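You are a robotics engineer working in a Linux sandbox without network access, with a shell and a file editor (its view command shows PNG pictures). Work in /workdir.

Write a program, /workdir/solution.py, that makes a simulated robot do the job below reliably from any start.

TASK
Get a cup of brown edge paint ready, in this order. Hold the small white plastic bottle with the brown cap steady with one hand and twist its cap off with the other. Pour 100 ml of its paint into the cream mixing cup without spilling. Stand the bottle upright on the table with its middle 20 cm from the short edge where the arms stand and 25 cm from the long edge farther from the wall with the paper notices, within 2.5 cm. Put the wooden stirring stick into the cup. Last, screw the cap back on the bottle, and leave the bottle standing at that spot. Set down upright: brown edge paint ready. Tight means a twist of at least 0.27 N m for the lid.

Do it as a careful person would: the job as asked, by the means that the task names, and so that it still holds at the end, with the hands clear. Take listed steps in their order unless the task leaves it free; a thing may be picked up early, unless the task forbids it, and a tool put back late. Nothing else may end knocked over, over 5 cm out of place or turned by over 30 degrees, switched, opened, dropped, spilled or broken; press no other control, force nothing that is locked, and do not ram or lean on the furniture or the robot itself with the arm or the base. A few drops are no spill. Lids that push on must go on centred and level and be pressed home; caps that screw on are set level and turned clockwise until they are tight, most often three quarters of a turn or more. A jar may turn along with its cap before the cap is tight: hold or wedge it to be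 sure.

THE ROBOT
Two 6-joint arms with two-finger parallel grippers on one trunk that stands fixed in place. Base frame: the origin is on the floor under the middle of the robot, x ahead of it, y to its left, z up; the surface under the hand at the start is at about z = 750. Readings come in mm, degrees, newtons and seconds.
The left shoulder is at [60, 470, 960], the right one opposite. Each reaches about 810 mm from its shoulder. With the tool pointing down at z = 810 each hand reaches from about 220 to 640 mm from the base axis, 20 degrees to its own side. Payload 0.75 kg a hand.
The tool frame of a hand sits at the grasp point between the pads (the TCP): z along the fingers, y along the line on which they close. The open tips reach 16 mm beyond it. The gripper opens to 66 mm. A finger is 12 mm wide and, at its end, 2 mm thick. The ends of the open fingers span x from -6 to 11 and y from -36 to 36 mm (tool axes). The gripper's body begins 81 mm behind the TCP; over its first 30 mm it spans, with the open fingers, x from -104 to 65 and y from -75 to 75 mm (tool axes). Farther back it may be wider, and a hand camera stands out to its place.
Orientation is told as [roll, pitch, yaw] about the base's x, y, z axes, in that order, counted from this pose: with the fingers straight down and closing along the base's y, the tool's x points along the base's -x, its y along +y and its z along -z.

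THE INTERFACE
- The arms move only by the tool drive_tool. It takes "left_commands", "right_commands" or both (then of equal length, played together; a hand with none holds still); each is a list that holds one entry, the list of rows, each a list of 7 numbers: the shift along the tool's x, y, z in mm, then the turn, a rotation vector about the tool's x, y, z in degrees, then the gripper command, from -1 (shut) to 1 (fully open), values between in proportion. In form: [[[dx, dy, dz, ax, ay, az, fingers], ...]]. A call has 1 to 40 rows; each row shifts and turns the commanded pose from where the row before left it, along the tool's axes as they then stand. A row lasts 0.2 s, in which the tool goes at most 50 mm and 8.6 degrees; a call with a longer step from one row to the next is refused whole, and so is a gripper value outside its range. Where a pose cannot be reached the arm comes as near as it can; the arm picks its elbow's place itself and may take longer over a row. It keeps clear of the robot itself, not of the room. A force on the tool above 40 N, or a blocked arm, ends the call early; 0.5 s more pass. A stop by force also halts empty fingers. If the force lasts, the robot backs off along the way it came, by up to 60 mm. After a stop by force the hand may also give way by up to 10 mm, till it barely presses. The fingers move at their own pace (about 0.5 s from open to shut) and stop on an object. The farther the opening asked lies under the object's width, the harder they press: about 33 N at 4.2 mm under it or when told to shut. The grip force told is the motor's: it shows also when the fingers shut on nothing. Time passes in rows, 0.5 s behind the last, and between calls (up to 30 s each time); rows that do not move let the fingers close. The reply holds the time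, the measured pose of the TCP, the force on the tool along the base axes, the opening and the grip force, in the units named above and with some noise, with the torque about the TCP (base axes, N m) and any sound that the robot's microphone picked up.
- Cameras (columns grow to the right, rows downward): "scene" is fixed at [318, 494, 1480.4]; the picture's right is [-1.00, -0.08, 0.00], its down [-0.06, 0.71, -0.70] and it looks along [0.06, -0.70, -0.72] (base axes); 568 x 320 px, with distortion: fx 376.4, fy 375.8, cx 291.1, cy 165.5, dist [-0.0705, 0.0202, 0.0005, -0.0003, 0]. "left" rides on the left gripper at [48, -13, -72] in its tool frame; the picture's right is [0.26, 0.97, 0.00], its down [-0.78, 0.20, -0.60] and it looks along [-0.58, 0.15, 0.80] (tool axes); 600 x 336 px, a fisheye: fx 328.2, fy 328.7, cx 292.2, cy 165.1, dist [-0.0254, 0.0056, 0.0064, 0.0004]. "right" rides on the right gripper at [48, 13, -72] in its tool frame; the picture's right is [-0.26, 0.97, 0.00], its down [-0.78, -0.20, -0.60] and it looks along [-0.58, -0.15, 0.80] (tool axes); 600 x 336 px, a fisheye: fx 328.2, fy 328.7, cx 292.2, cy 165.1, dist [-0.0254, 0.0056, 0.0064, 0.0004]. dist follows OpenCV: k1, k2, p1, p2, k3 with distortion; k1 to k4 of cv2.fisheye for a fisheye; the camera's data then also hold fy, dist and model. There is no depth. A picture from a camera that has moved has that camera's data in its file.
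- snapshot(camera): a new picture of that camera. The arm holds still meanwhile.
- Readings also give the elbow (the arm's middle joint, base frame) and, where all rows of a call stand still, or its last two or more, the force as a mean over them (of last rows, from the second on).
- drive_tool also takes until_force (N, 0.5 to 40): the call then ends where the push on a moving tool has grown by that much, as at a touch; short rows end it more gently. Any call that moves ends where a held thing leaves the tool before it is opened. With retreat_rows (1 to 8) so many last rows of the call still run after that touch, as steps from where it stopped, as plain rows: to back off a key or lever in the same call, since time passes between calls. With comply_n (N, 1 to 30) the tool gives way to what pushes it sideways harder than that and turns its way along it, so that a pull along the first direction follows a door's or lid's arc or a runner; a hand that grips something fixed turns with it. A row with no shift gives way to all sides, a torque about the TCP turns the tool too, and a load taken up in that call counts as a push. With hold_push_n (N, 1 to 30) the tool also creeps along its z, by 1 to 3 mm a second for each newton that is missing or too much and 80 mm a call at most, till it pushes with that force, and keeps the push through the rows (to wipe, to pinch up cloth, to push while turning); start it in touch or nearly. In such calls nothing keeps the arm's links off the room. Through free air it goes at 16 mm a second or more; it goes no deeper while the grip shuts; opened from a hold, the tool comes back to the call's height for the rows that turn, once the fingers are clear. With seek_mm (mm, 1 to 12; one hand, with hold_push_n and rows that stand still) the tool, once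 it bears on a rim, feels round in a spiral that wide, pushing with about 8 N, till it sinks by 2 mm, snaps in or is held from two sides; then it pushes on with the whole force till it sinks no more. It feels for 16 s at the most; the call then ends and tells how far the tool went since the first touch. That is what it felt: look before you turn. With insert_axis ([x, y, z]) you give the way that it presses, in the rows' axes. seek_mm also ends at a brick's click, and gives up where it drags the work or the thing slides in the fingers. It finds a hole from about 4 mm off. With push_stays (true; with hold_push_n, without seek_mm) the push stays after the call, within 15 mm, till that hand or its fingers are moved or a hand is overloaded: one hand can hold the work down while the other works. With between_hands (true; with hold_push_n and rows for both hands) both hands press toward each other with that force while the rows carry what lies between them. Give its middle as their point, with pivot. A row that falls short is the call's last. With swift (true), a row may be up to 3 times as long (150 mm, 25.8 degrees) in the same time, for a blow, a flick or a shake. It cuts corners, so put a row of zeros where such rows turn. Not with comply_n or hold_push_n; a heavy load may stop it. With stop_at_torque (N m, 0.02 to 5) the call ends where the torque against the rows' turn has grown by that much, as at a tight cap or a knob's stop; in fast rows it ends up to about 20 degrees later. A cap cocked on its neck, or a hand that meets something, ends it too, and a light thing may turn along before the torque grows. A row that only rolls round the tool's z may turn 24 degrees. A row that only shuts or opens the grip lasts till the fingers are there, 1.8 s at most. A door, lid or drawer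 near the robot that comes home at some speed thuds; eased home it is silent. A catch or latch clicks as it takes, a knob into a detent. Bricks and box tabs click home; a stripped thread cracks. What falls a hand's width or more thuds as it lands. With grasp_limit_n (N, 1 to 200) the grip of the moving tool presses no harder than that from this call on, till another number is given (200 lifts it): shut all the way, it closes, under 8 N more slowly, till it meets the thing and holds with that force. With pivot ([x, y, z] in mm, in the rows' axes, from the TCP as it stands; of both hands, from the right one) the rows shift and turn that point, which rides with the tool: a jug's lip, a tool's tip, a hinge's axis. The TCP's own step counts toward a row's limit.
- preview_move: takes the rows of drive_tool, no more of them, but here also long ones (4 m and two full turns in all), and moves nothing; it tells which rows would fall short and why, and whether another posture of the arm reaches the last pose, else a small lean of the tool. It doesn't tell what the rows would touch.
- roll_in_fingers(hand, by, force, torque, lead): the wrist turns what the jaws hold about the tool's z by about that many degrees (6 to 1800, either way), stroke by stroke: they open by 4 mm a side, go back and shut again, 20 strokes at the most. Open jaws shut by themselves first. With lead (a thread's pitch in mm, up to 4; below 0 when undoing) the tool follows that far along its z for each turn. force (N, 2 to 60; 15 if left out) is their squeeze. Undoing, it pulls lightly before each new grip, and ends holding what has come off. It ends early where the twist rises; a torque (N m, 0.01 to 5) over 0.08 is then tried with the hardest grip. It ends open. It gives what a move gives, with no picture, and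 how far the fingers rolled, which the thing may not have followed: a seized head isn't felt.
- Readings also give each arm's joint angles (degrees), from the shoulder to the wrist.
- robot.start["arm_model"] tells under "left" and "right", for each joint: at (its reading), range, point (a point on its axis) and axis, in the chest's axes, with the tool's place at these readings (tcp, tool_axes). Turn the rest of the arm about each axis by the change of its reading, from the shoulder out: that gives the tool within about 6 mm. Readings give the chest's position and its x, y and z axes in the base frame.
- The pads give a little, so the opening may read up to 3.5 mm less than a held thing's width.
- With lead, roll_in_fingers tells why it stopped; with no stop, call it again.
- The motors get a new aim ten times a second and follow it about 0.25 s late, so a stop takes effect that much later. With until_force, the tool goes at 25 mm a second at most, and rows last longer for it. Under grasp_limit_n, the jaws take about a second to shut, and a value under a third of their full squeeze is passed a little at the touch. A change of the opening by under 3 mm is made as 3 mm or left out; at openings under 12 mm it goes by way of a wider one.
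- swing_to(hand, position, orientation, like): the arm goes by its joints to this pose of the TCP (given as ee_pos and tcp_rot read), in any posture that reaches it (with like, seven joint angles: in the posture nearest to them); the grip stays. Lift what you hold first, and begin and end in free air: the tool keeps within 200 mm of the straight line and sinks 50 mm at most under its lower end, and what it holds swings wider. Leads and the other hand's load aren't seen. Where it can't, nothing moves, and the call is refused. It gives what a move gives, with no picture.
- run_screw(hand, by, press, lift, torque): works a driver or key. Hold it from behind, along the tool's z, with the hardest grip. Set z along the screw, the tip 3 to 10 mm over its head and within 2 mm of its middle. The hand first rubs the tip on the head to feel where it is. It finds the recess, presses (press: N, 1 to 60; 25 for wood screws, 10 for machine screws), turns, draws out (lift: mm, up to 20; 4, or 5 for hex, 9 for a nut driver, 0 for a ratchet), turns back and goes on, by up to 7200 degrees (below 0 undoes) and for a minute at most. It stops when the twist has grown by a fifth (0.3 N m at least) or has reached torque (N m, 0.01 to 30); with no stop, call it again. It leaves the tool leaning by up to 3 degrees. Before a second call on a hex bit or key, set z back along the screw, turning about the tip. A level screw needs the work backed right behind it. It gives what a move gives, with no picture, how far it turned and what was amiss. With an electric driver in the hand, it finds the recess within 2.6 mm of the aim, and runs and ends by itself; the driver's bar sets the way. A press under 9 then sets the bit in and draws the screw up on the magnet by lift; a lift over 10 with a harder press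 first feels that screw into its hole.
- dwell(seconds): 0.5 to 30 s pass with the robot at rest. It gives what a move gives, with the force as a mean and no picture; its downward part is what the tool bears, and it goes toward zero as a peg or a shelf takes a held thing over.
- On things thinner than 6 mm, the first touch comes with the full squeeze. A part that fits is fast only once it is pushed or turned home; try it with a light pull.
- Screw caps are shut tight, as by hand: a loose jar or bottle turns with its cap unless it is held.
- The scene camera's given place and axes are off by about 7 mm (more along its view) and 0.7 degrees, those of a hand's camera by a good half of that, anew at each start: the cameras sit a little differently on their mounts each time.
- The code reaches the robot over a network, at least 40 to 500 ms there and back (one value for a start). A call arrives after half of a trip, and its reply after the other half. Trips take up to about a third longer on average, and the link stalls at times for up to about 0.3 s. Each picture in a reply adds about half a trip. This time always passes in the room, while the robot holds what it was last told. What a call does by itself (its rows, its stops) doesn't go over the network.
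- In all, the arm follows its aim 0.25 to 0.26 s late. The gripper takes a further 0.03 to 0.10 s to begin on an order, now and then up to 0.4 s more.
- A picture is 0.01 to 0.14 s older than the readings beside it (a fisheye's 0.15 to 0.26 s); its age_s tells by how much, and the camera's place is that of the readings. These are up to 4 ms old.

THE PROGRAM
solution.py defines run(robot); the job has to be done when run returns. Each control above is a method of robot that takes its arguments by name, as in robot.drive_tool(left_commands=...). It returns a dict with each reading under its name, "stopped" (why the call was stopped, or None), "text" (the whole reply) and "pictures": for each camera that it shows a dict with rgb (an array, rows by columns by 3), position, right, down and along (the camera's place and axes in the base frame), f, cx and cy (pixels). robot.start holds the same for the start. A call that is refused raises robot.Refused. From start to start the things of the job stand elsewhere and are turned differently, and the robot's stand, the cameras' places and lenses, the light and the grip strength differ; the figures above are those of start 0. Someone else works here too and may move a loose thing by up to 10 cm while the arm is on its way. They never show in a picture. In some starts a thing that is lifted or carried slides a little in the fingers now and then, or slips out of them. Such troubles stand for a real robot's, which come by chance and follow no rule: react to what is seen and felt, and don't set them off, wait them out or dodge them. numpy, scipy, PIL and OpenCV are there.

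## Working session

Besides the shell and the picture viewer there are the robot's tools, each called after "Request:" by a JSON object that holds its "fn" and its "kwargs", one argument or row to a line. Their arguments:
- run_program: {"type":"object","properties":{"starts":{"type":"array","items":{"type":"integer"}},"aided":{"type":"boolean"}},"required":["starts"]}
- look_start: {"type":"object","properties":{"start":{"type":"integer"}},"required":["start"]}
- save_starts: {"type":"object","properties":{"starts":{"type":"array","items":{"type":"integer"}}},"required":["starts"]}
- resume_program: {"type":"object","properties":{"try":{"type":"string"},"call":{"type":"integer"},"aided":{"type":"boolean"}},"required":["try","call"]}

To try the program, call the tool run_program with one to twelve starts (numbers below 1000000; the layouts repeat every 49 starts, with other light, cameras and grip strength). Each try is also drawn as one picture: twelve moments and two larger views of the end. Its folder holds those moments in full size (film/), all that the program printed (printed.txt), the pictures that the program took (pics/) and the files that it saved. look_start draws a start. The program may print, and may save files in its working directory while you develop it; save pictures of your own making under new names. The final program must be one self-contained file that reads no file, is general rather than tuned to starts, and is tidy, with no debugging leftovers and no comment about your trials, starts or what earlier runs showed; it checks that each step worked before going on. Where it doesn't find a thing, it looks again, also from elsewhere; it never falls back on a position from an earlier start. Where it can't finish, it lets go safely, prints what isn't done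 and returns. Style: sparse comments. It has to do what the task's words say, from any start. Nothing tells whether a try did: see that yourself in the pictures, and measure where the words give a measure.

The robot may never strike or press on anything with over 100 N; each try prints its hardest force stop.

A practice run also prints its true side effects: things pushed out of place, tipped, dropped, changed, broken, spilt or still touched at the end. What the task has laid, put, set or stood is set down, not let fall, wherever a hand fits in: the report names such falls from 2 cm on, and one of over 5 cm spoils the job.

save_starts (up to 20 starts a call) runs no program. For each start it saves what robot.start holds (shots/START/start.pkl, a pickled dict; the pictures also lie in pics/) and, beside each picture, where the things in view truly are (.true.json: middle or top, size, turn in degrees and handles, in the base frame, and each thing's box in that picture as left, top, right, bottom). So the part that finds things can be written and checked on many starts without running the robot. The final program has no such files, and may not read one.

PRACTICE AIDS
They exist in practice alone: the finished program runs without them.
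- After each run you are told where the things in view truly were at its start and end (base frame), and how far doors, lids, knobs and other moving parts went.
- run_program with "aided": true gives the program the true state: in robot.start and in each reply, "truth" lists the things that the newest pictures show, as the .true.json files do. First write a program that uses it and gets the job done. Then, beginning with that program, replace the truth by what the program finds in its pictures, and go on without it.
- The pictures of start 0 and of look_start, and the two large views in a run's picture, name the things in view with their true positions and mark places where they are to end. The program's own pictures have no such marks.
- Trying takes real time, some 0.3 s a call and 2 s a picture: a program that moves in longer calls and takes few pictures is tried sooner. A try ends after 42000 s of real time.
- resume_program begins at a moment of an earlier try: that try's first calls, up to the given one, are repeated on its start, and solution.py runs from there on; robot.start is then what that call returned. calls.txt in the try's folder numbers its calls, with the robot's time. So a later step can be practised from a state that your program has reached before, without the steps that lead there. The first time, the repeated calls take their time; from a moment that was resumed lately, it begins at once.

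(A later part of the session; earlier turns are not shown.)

View /workdir/view/sc0.png

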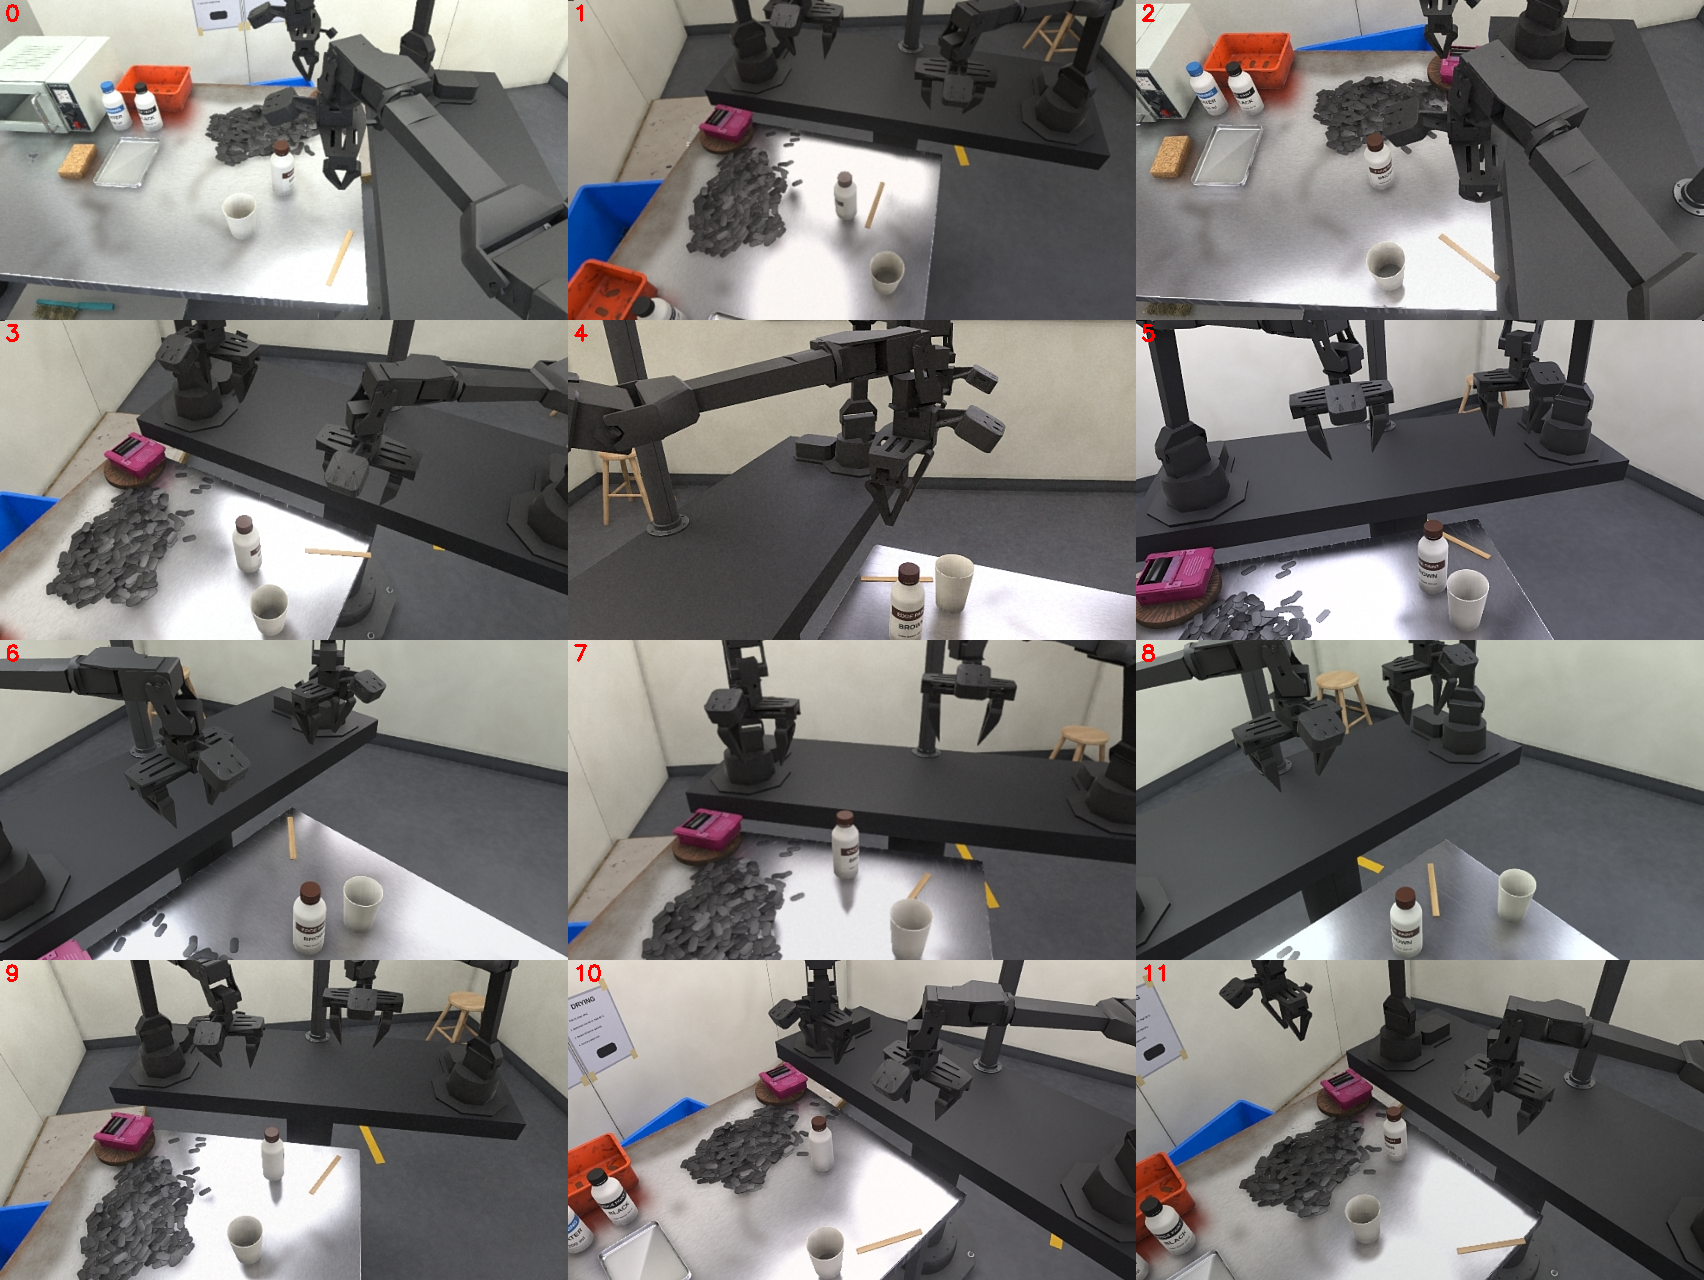

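View /workdir/view/sc1.png

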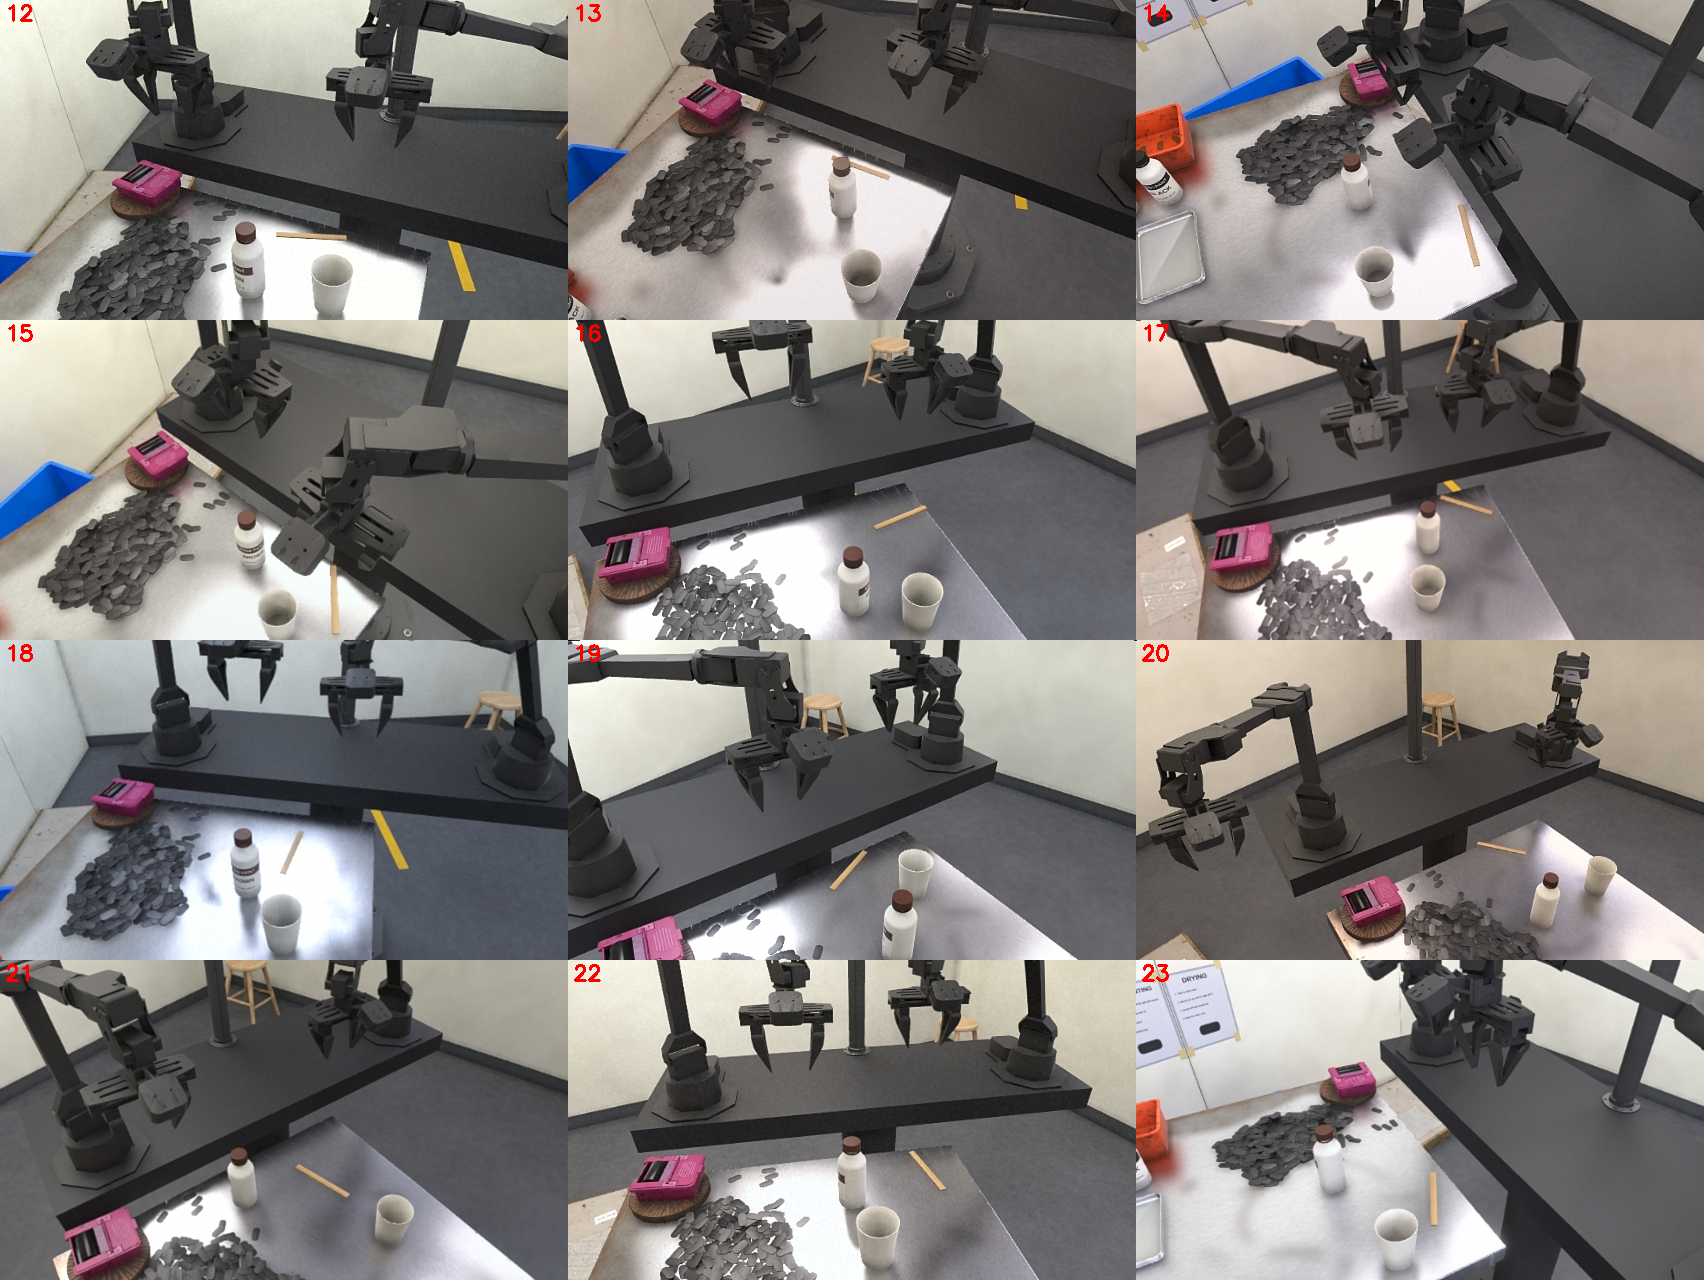

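```bash
cd /workdir; python3 - <<'E'
import cv2,numpy as np
ss=[36,37,38,39,40,41,43,44,45,46,47,48]
ims=[cv2.imread(f'/workdir/shots/{s}/pics/000_scene.png') for s in ss]
for i,im in enumerate(ims): cv2.putText(im,str(ss[i]),(5,20),0,0.7,(0,0,255),2)
cv2.imwrite(f'/workdir/view/sc3.png',np.vstack([np.hstack(ims[i:i+3]) for i in range(0,12,3)]))
ims=[]
for s in [1,2,4,6,46,20]:
  for c in ['left','right']:
    im=cv2.imread(f'/workdir/shots/{s}/pics/000_{c}.png'); cv2.putText(im,str(s)+c,(5,20),0,0.7,(0,0,255),2); ims.append(im)
cv2.imwrite(f'/workdir/view/h.png',np.vstack([np.hstack(ims[i:i+3]) for i in range(0,12,3)]))
E
```

```text
(no output)
```

View /workdir/view/sc3.png

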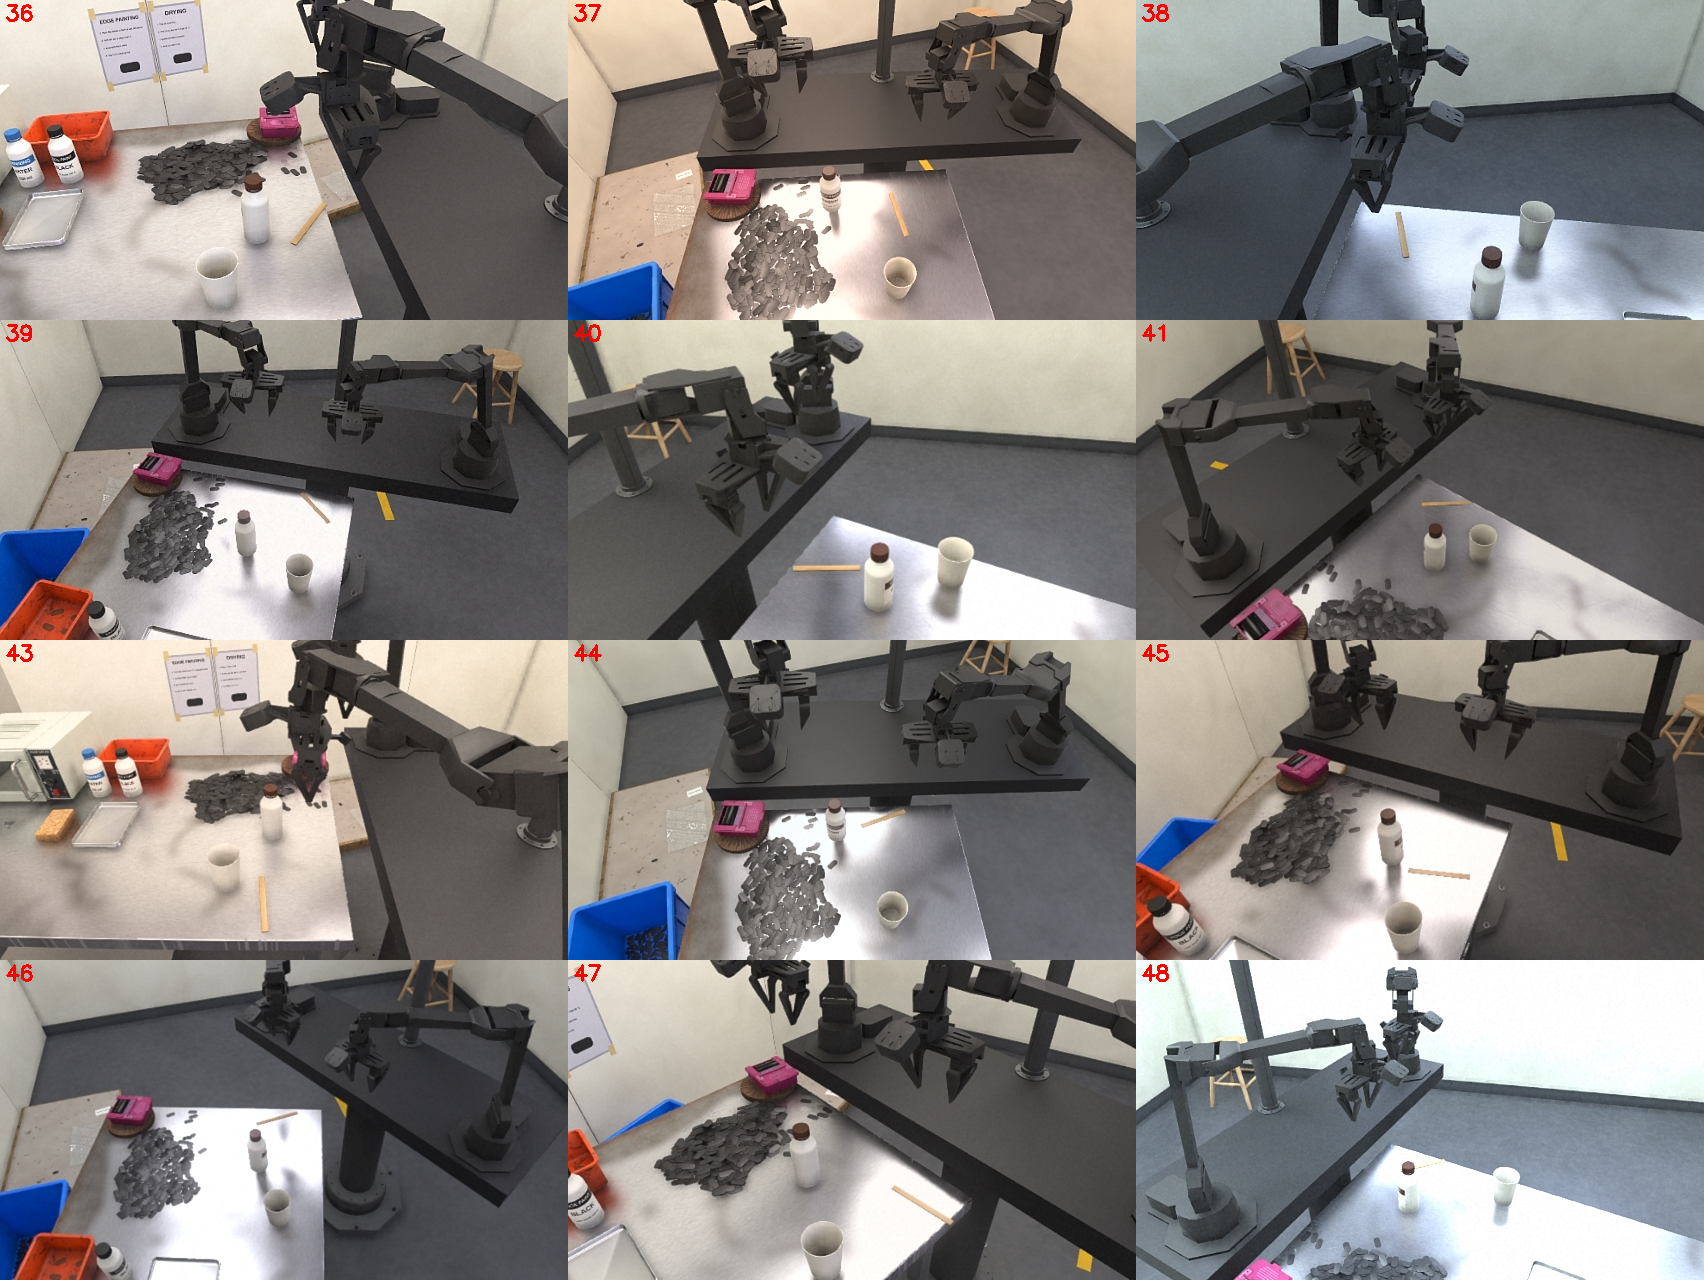

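View /workdir/view/h.png

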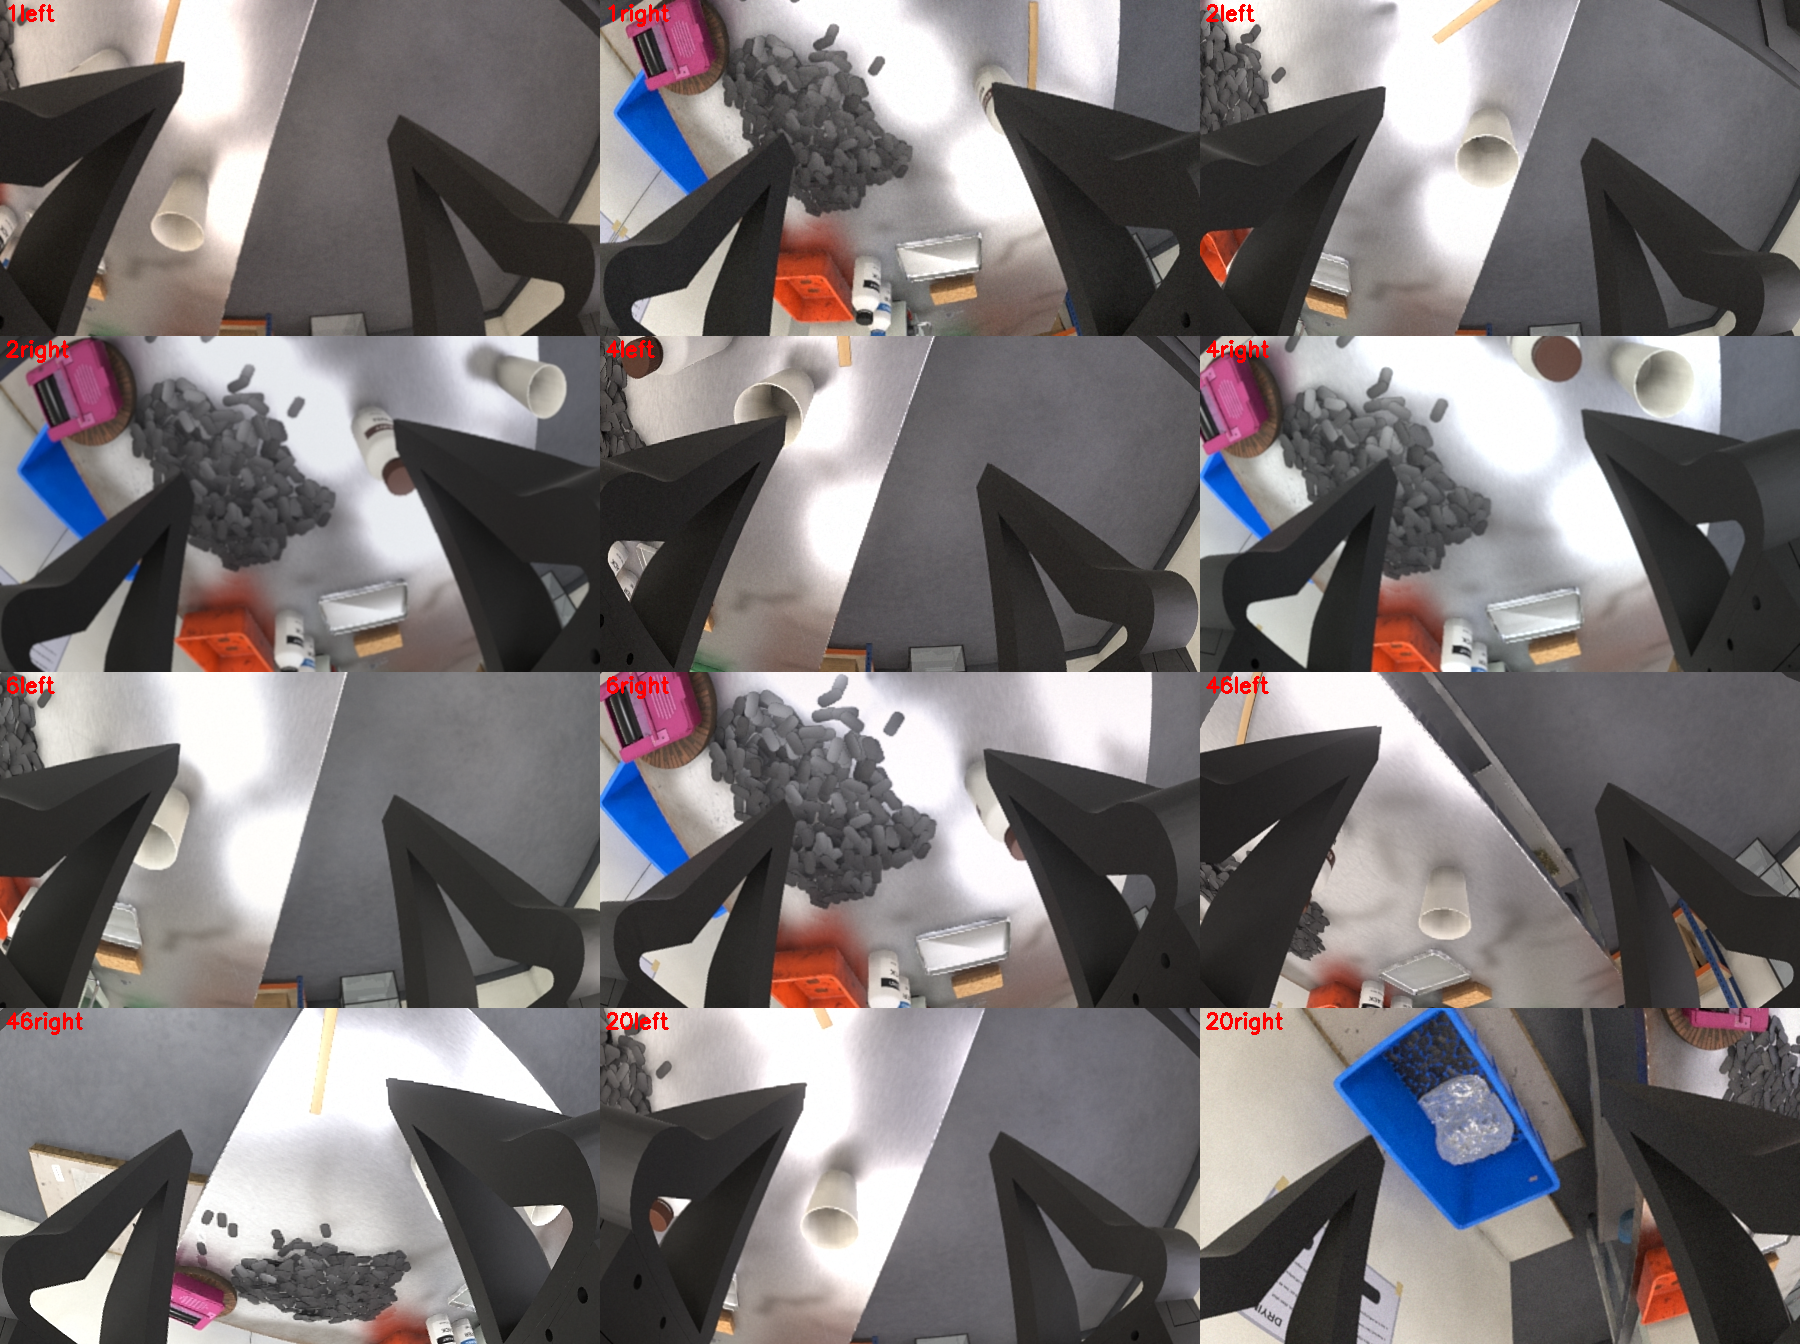

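```bash
cd /workdir; cat > dev/lib.py <<'E'
import json,pickle,numpy as np,cv2
from scipy.spatial.transform import Rotation as Rot
def truth(s):
    T={}
    for c in ['scene','left','right']:
        for t in json.load(open(f'/workdir/shots/{s}/pics/000_{c}.true.json'))['things']:
            T.setdefault(t['name'],t)
    return T
def start(s): return pickle.load(open(f'/workdir/shots/{s}/start.pkl','rb'))
def proj(p,P):
    R=np.array([p['right'],p['down'],p['along']])
    q=(np.atleast_2d(P)-p['position'])@R.T
    d=p['dist']
    if p['model']=='fisheye':
        r=np.hypot(q[:,0],q[:,1]); th=np.arctan2(r,q[:,2]); t2=th*th
        k=th*(1+t2*(d[0]+t2*(d[1]+t2*(d[2]+t2*d[3]))))/np.maximum(r,1e-9)
        x,y=q[:,0]*k,q[:,1]*k
    else:
        a,b=q[:,0]/q[:,2],q[:,1]/q[:,2]; r2=a*a+b*b
        k=1+r2*(d[0]+r2*(d[1]+r2*d[4]))
        x=a*k+2*d[2]*a*b+d[3]*(r2+2*a*a); y=b*k+d[2]*(r2+2*b*b)+2*d[3]*a*b
    return np.c_[p['f']*x+p['cx'],p['fy']*y+p['cy']]
def circ(c,r,z,n=60):
    a=np.linspace(0,2*np.pi,n); return np.c_[c[0]+r*np.cos(a),c[1]+r*np.sin(a),np.full(n,z)]
def draw(im,uv,k,col=(0,0,255)):
    for u in uv:
        if np.all(np.isfinite(u)) and np.abs(u).max()<5000: cv2.circle(im,(int((u[0]+.5)*k),int((u[1]+.5)*k)),1,col,-1)
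E
cat > dev/ov.py <<'E'
import sys; sys.path.insert(0,'/workdir/dev')
from lib import *
ims=[]
for s in [2,4]:
  T=truth(s); d=start(s)
  for c in ['scene','left','right']:
    p=d['pictures'][c]; k=1.5
    im=cv2.resize(p['rgb'][:,:,::-1].copy(),None,fx=k,fy=k,interpolation=cv2.INTER_CUBIC)
    b=T['brown paint bottle']['centre']; cu=T['mixing cup']['centre']; st=T['stirring stick']; tb=T['steel table']['top']
    P=[circ(b,17,901,30),circ(b,28,750,30),circ(cu,36,840,40)]
    a=np.radians(st['yaw']); P.append(np.array(st['centre'])+np.linspace(-75,75,20)[:,None]*[np.cos(a),np.sin(a),0])
    t=np.linspace(0,700,100)[:,None]; c0=np.array([tb[0]-630,tb[1]+380,750])
    P+= [c0+t*[1,0,0],c0+t*[0,-1,0]]
    draw(im,proj(p,np.vstack(P)),k)
    o=np.zeros((504,900,3),np.uint8); o[:im.shape[0],:im.shape[1]]=im; ims.append(o)
cv2.imwrite('/workdir/view/a.png',np.hstack([np.vstack(ims[:3]),np.vstack(ims[3:])]))
for s in range(0,60,4):
    d=start(s)
    print(s,[ (p['f'],p['cx'],p['cy'],p['rgb'].shape) for p in d['pictures'].values()][:2],d['left_ee_pos'],d['right_ee_pos'],d['arm_model']['left']['point'][1],d['pictures']['scene']['position'])
E
python3 dev/ov.py
```

```text
0 [(376.4, 291.1, 165.5, (320, 568, 3)), (328.2, 292.2, 165.1, (336, 600, 3))] [282.2, 68.9, 1045.6] [350.3, -229.0, 1046.8] [60.0, 470.0, 0.0] [ 318.   494.  1480.4]
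4 [(413.4, 291.1, 165.5, (320, 568, 3)), (328.2, 292.2, 165.1, (336, 600, 3))] [314.8, 162.3, 1046.4] [339.9, -98.1, 1045.1] [60.0, 470.0, 0.0] [ 457.9 -554.  1305.1]
8 [(413.4, 291.1, 165.5, (320, 568, 3)), (328.2, 292.2, 165.1, (336, 600, 3))] [258.6, 131.6, 1113.6] [261.1, -125.8, 1092.5] [60.0, 470.0, 0.0] [ 781.6 -344.1 1436.7]
12 [(413.4, 291.1, 165.5, (320, 568, 3)), (328.2, 292.2, 165.1, (336, 600, 3))] [288.8, 27.8, 1044.1] [390.2, -274.6, 1080.3] [60.0, 470.0, 0.0] [ 864.6  124.6 1368.3]
16 [(389.3, 291.1, 165.5, (320, 568, 3)), (328.2, 292.2, 165.1, (336, 600, 3))] [341.6, 93.8, 1045.4] [306.3, -178.4, 1124.2] [60.0, 470.0, 0.0] [ 928.3 -254.4 1402.9]
20 [(405.8, 291.1, 165.5, (320, 568, 3)), (328.2, 292.2, 165.1, (336, 600, 3))] [340.1, 98.0, 1044.9] [316.8, -729.4, 1080.0] [60.0, 470.0, 0.0] [ 979.5 -706.1 1563.9]
24 [(409.0, 291.1, 165.5, (320, 568, 3)), (328.2, 292.2, 165.1, (336, 600, 3))] [287.9, 36.7, 1045.6] [343.0, -238.9, 1071.2] [60.0, 470.0, 0.0] [ 922.4  267.3 1328.9]
28 [(413.4, 291.1, 165.5, (320, 568, 3)), (328.2, 292.2, 165.1, (336, 600, 3))] [335.3, 114.7, 1045.5] [311.7, -168.4, 1046.3] [60.0, 470.0, 0.0] [ 316.9 -633.  1332.1]
32 [(413.4, 291.1, 165.5, (320, 568, 3)), (328.2, 292.2, 165.1, (336, 600, 3))] [281.4, 70.5, 1044.8] [308.4, -174.3, 1097.3] [60.0, 470.0, 0.0] [1159.  -215.6 1649.9]
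36 [(413.4, 291.1, 165.5, (320, 568, 3)), (328.2, 292.2, 165.1, (336, 600, 3))] [286.5, 45.2, 1044.6] [277.0, -220.9, 1131.7] [60.0, 470.0, 0.0] [ 439.7  520.1 1368.1]
40 [(413.4, 291.1, 165.5, (320, 568, 3)), (328.2, 292.2, 165.1, (336, 600, 3))] [263.8, 120.4, 1110.0] [324.1, -143.2, 1045.6] [60.0, 470.0, 0.0] [ 685.2 -497.5 1438.7]
44 [(320.0, 291.1, 165.5, (320, 568, 3)), (328.2, 292.2, 165.1, (336, 600, 3))] [290.0, 12.6, 1044.5] [292.4, -299.5, 1161.4] [60.0, 470.0, 0.0] [ 798.  -170.9 1571.7]
48 [(413.4, 291.1, 165.5, (320, 568, 3)), (328.2, 292.2, 165.1, (336, 600, 3))] [277.3, 85.4, 1100.2] [311.9, -167.9, 1068.4] [60.0, 470.0, 0.0] [ 816.8 -856.  1586.7]
52 [(406.6, 291.1, 165.5, (320, 568, 3)), (328.2, 292.2, 165.1, (336, 600, 3))] [335.7, 112.7, 1045.6] [343.4, -239.4, 1080.5] [60.0, 470.0, 0.0] [ 893.6  130.4 1428.9]
56 [(375.2, 291.1, 165.5, (320, 568, 3)), (328.2, 292.2, 165.1, (336, 600, 3))] [341.3, 95.6, 1045.4] [301.7, -186.0, 1082.1] [60.0, 470.0, 0.0] [ 713.2  232.6 1510.9]
```

View /workdir/view/a.png

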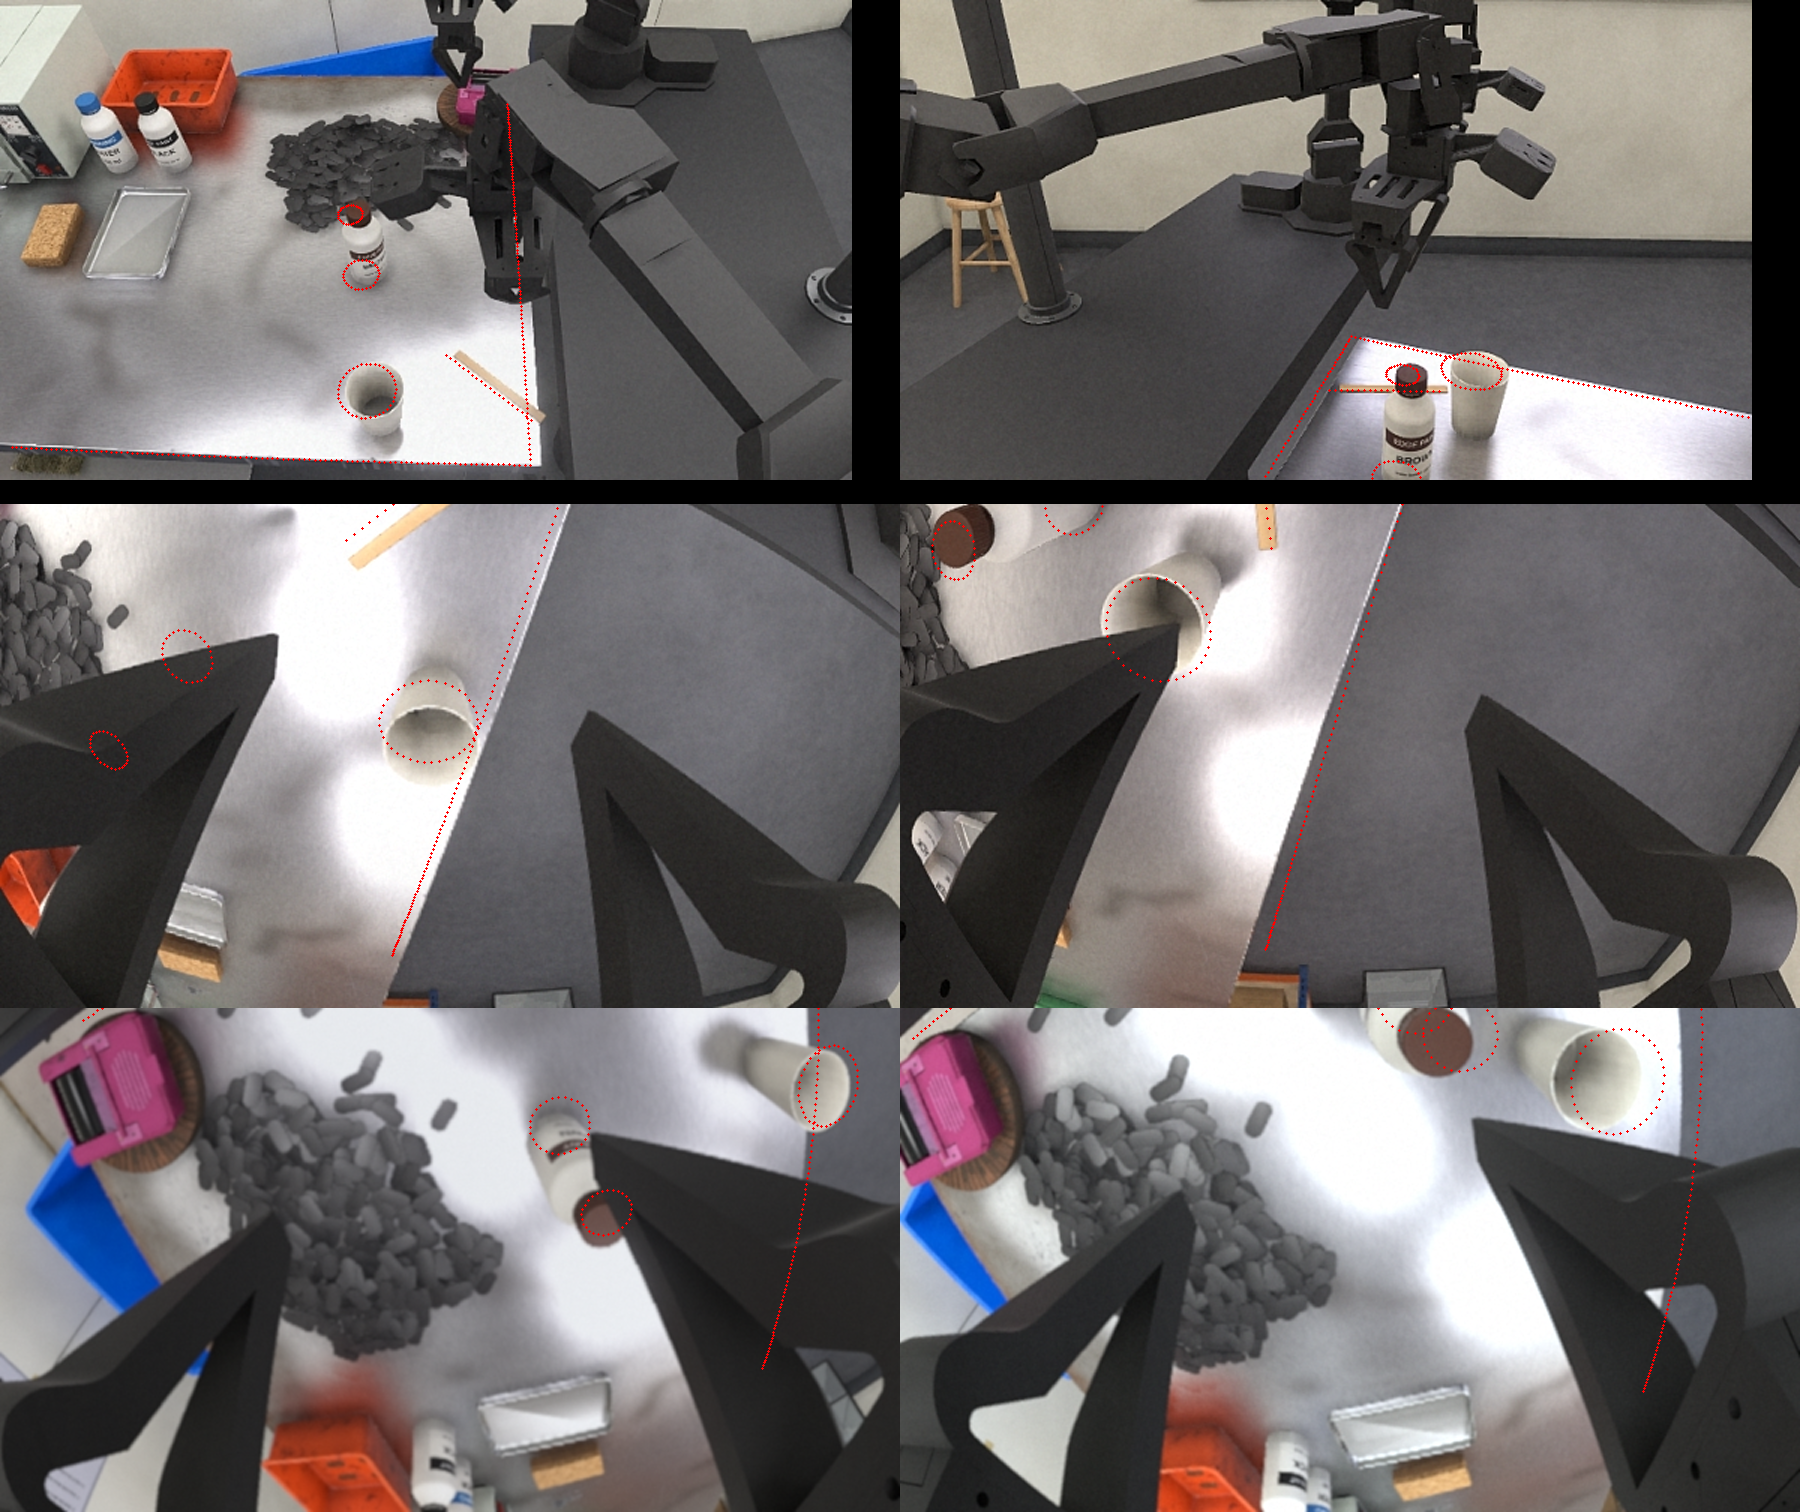

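```bash
cd /workdir; cat > dev/base.py <<'E'
import pickle, time
import numpy as np, cv2
from scipy.spatial.transform import Rotation as Rot
DOWN = np.diag([-1.0, 1.0, -1.0])
def rot(v): return Rot.from_rotvec(np.asarray(v,float), degrees=True).as_matrix()
def rotvec(R): return Rot.from_matrix(R).as_rotvec(degrees=True)
def from_rpy(r): return Rot.from_euler('xyz', r, degrees=True).as_matrix() @ DOWN
def aim(yaw, pitch, roll=0):
    "tool z heading yaw, pitched down by pitch; tool x down/back"
    return rot([0,0,yaw]) @ rot([0,pitch-90,0]) @ DOWN @ rot([0,0,roll])
class Log:
    def __init__(s, robot):
        s.r=robot; s.start=robot.start; s.Refused=robot.Refused; s.log=[('start',{},robot.start)]
    def __getattr__(s,n):
        f=getattr(s.r,n)
        def g(**k):
            o=f(**k); s.log.append((n,k,o)); return o
        return g
    def save(s): pickle.dump(s.log,open('log.pkl','wb'))
class Arm:
    def __init__(s, robot, name):
        s.robot, s.name = robot, name
        s.read(robot.start); s.cp, s.cR = s.p.copy(), s.R.copy(); s.g=1.0
    def read(s, o):
        n=s.name; s.o=o
        s.p=np.array(o[n+'_ee_pos'],float); s.R=from_rpy(o[n+'_tcp_rot']); s.q=np.array(o[n+'_joint angles']); s.f=np.array(o[n+'_ft_force']); s.w=o[n+'_grip_width']; s.t=np.array(o[n+'_torque'])
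    def go(s, p=None, R=None, g=None, v=25., w=6., rest=0, **k):
        p=s.cp if p is None else np.array(p,float); R=s.cR if R is None else R
        if g is not None: s.g=g
        rv=rotvec(s.cR.T@R); n=max(1,int(np.ceil(max(np.linalg.norm(p-s.cp)/v,np.linalg.norm(rv)/w))))
        rows=[]; Rk=s.cR
        for i in range(n):
            rows.append([*map(float,Rk.T@(p-s.cp)/n),*map(float,rv/n),s.g]); Rk=Rk@rot(rv/n)
        rows+=[[0.]*6+[s.g]]*rest
        for i in range(0,len(rows),40):
            o=s.robot.drive_tool(**{s.name+'_commands':[rows[i:i+40]]},**k)
        s.cp,s.cR=p,R; s.read(o); s.show(); return o
    def show(s):
        print(s.name,'t',s.o['clock'],'p',s.p,'err',np.round(s.p-s.cp,1),np.round(rotvec(s.R@s.cR.T),1),'q',s.q,'f',s.f,s.t,'w',s.w,s.o['stopped'])
E
cat dev/base.py - > solution.py <<'E'
def run(robot):
    robot=Log(robot)
    try: body(robot)
    finally: robot.save()
def body(robot):
    L,R=Arm(robot,'left'),Arm(robot,'right')
    o=R.go(); print(o['text']); print(o.keys(), o['pictures'].keys())
    R.go();R.go()
    R.go(R.cp+[0,0,50]); R.go(); R.go(); R.go(R.cp+[0,0,-50]); R.go()
    for i in range(4): R.go(R.cp+[2,0,0])
    for i in range(4): R.go(R.cp+[-2,0,0])
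    for i in range(4): R.go(R.cp+[0,0,2])
    for i in range(4): R.go(R.cp+[0,0,-2])
    L.go([300,250,1050]); 
    o=robot.snapshot(camera='scene'); print(o['text']); print(o.get('truth'))
    for z in (1050,990,950,925):
        R.go([400,-135,z],aim(45,90)); robot.snapshot(camera='right')
    R.go([400,-135,1000],aim(45,90)); 
    for yaw in (0,90,135):
        R.go([400,-135,1000],aim(yaw,90)); robot.snapshot(camera='right')
    R.go([350,-300,1050],aim(45,90))
    print(robot.preview_move(left_commands=[[[0,0,100,0,-60,0,1]]])['text'])
    yaw=-75; d=np.array([np.cos(np.radians(yaw)),np.sin(np.radians(yaw)),0])
    L.go(np.array([400,-135,950])-200*d,aim(yaw,20)); robot.snapshot(camera='left')
    for k in (150,100,60):
        L.go(np.array([400,-135,825])-k*aim(yaw,20)[:,2],aim(yaw,20)); robot.snapshot(camera='left')
    robot.snapshot(camera='scene')
E
```

```text
(no output)
```

Request:
{"fn": "run_program", "kwargs": {
  "starts": [0],
  "aided": true
}}

```text
start 0: the program ran to its end; ended at 50 s after 52 calls; force stops 0; side effects: none; picture: runs/005_start0/film.png
truly, at the start (base frame, mm): brown paint bottle middle [400.0, -135.0, 824.0], turned -90.0 degrees; mixing cup middle [480.0, -2.0, 795.0], turned -35.0 degrees; steel table top [830.0, -220.0, 750.0], turned -90.0 degrees; stirring stick middle [256.0, 54.0, 752.0], turned 70.0 degrees; lid middle [400.0, -135.0, 893.0], turned -90.0 degrees; leather tab middle [382.0, -270.0, 754.0], turned 33.0 degrees; leather tab middle [419.0, -258.0, 758.0], turned 1.0 degrees; leather tab middle [370.0, -275.0, 752.0], turned 75.0 degrees; leather tab middle [339.0, -272.0, 751.0], turned -40.0 degrees; leather tab middle [347.0, -286.0, 753.0], turned -79.0 degrees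; leather tab middle [409.0, -277.0, 757.0], turned 5.0 degrees; leather tab middle [378.0, -317.0, 761.0], turned 74.0 degrees; leather tab middle [399.0, -224.0, 751.0], turned -45.0 degrees; leather tab middle [416.0, -268.0, 756.0], turned -33.0 degrees; leather tab middle [408.0, -299.0, 758.0], turned -36.0 degrees; leather tab middle [365.0, -298.0, 751.0], turned -96.0 degrees
truly, at the end (base frame, mm): brown paint bottle middle [400.0, -135.0, 824.0], turned -90.0 degrees; mixing cup middle [480.0, -2.0, 795.0], turned -35.0 degrees; steel table top [830.0, -220.0, 750.0], turned -90.0 degrees; stirring stick middle [256.0, 54.0, 752.0], turned 70.0 degrees; lid middle [400.0, -135.0, 893.0], turned -90.0 degrees; leather tab middle [399.0, -224.0, 751.0], turned -45.0 degrees; leather tab middle [426.0, -253.0, 753.0], turned 3.0 degrees; leather tab middle [419.0, -258.0, 758.0], turned 1.0 degrees; leather tab middle [416.0, -268.0, 756.0], turned -33.0 degrees; leather tab middle [382.0, -270.0, 754.0], turned 33.0 degrees; leather tab middle [462.0, -256.0, 752.0], turned 7.0 degrees; leather tab middle [461.0, -260.0, 756.0], turned 33.0 degrees; leather tab middle [445.0, -270.0, 758.0], turned -39.0 degrees; leather tab middle [472.0, -260.0, 758.0], turned -68.0 degrees; leather tab middle [370.0, -275.0, 752.0], turned 75.0 degrees; leather tab middle [409.0, -277.0, 757.0], turned 5.0 degrees
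er tab', 'centre': [408.0, -299.0, 758.0], 'size': [31.0, 16.0, 2.0], 'yaw': -36.0, 'tilt': 11, 'foot_top_z': [754.0, 762.0]}, {'name': 'leather tab', 'centre': [365.0, -298.0, 751.0], 'size': [31.0, 16.0, 2.0], 'yaw': -96.0, 'tilt': 0, 'foot_top_z': [750.0, 752.0]}]
right t 24.8 p [ 399.5 -137.7 1053. ] err [-0.5 -2.7  3. ] [-0.1 -0.2 -0.2] q [44.5 24.4  0.  57.1 -0.2 98.4 -0.4] f [-12.5 -13.3  -8.1] [ 0.14 -0.21 -0.04] w 66.1 None
right t 26.1 p [ 400.6 -134.4  994.1] err [0.6 0.6 4.1] [-0.1 -0.2 -0. ] q [44.7 24.5  0.  68.3 -0.2 87.2 -0.4] f [4.6 4.4 5.8] [-0.28  0.27  0.  ] w 66.1 None
right t 27.3 p [ 400.  -135.3  958.5] err [ 0.  -0.3  8.5] [ 0.2 -0.5 -0. ] q [44.6 24.8  0.  74.7 -0.2 80.1 -0.4] f [2.4 0.9 5.8] [-0.26  0.26  0.  ] w 66.1 None
right t 28.3 p [ 401.4 -134.2  934. ] err [1.4 0.8 9. ] [ 0.2 -0.5 -0. ] q [44.6 26.1  0.  77.4 -0.2 76.1 -0.4] f [1.9 1.8 4.5] [-0.29  0.26 -0.02] w 66.1 None
right t 29.6 p [ 399.2 -135.2  984.1] err [ -0.8  -0.2 -15.9] [-1.6  1.3  0.1] q [44.7 25.9  0.  68.  -0.2 88.2 -0.4] f [ 0.9  0.3 -8.5] [ 0.25 -0.27  0.  ] w 66.1 None
right t 31.9 p [ 399.2 -134.5  987.9] err [ -0.8   0.5 -12.1] [-1.2  1.2  0.4] q [44.7 25.7  0.  67.5  0.  88.5 44.2] f [-0.6 -1.3 -5.8] [ 0.33 -0.25  0.02] w 66.1 None
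right t 35.6 p [ 400.7 -134.6  987.6] err [  0.7   0.4 -12.4] [-1.2  0.7 -0.5] q [ 44.7  25.6   0.   67.7  -0.3  88.1 -44.8] f [ 7.9  8.8 -1.3] [ 0.12  0.05 -0.06] w 66.1 None
right t 38.0 p [ 400.6 -134.4  991.1] err [ 0.6  0.6 -8.9] [-1.1  0.7 -0.1] q [ 44.7  25.5   0.   67.2  -0.3  88.6 -90.3] f [ 3.8  4.3 -1.8] [ 0.1  -0.2  -0.05] w 66.1 None
right t 41.8 p [ 352.  -297.8 1044.8] err [ 2.   2.2 -5.2] [-0.1  0.2  0.7] q [ 30.5  -3.6   0.   97.2   0.   86.7 -15.2] f [11.6  7.3  2.8] [ 0.07 -0.36  0.02] w 66.1 None
every row is in reach
left t 45.9 p [343.8  60.4 954. ] err [-4.4  2.2  4. ] [ 0.3 -0.2  0.3] q [  44.3   12.1    0.   124.5  126.4   36.  -144.2] f [-9.8  8.4  4.8] [ 0.43 -0.05  0.16] w 66.1 None
left t 47.5 p [361.8   2.9 881.1] err [-1.7  1.7  4.8] [0.3 0.2 0.2] q [  48.6   29.9    0.   113.   138.    38.3 -154.4] f [-8.5 10.   6. ] [0.47 0.   0.12] w 66.1 None
left t 48.6 p [374.6 -43.5 863.7] err [-1.1  0.7  4.5] [-0.1 -0.3 -0.2] q [  51.3   37.9    0.   101.8  139.    35.4 -153.5] f [-8.  12.8  5.7] [-0.31 -0.14 -0.29] w 66.1 None
left t 49.8 p [384.6 -79.4 849.6] err [-0.8  1.1  4.1] [-0.2 -0.1 -0. ] q [  53.1   44.2    0.    91.9  138.5   31.9 -150.9] f [-9.6 14.   5.3] [-0.41  0.01 -0.17] w 66.1 None
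```

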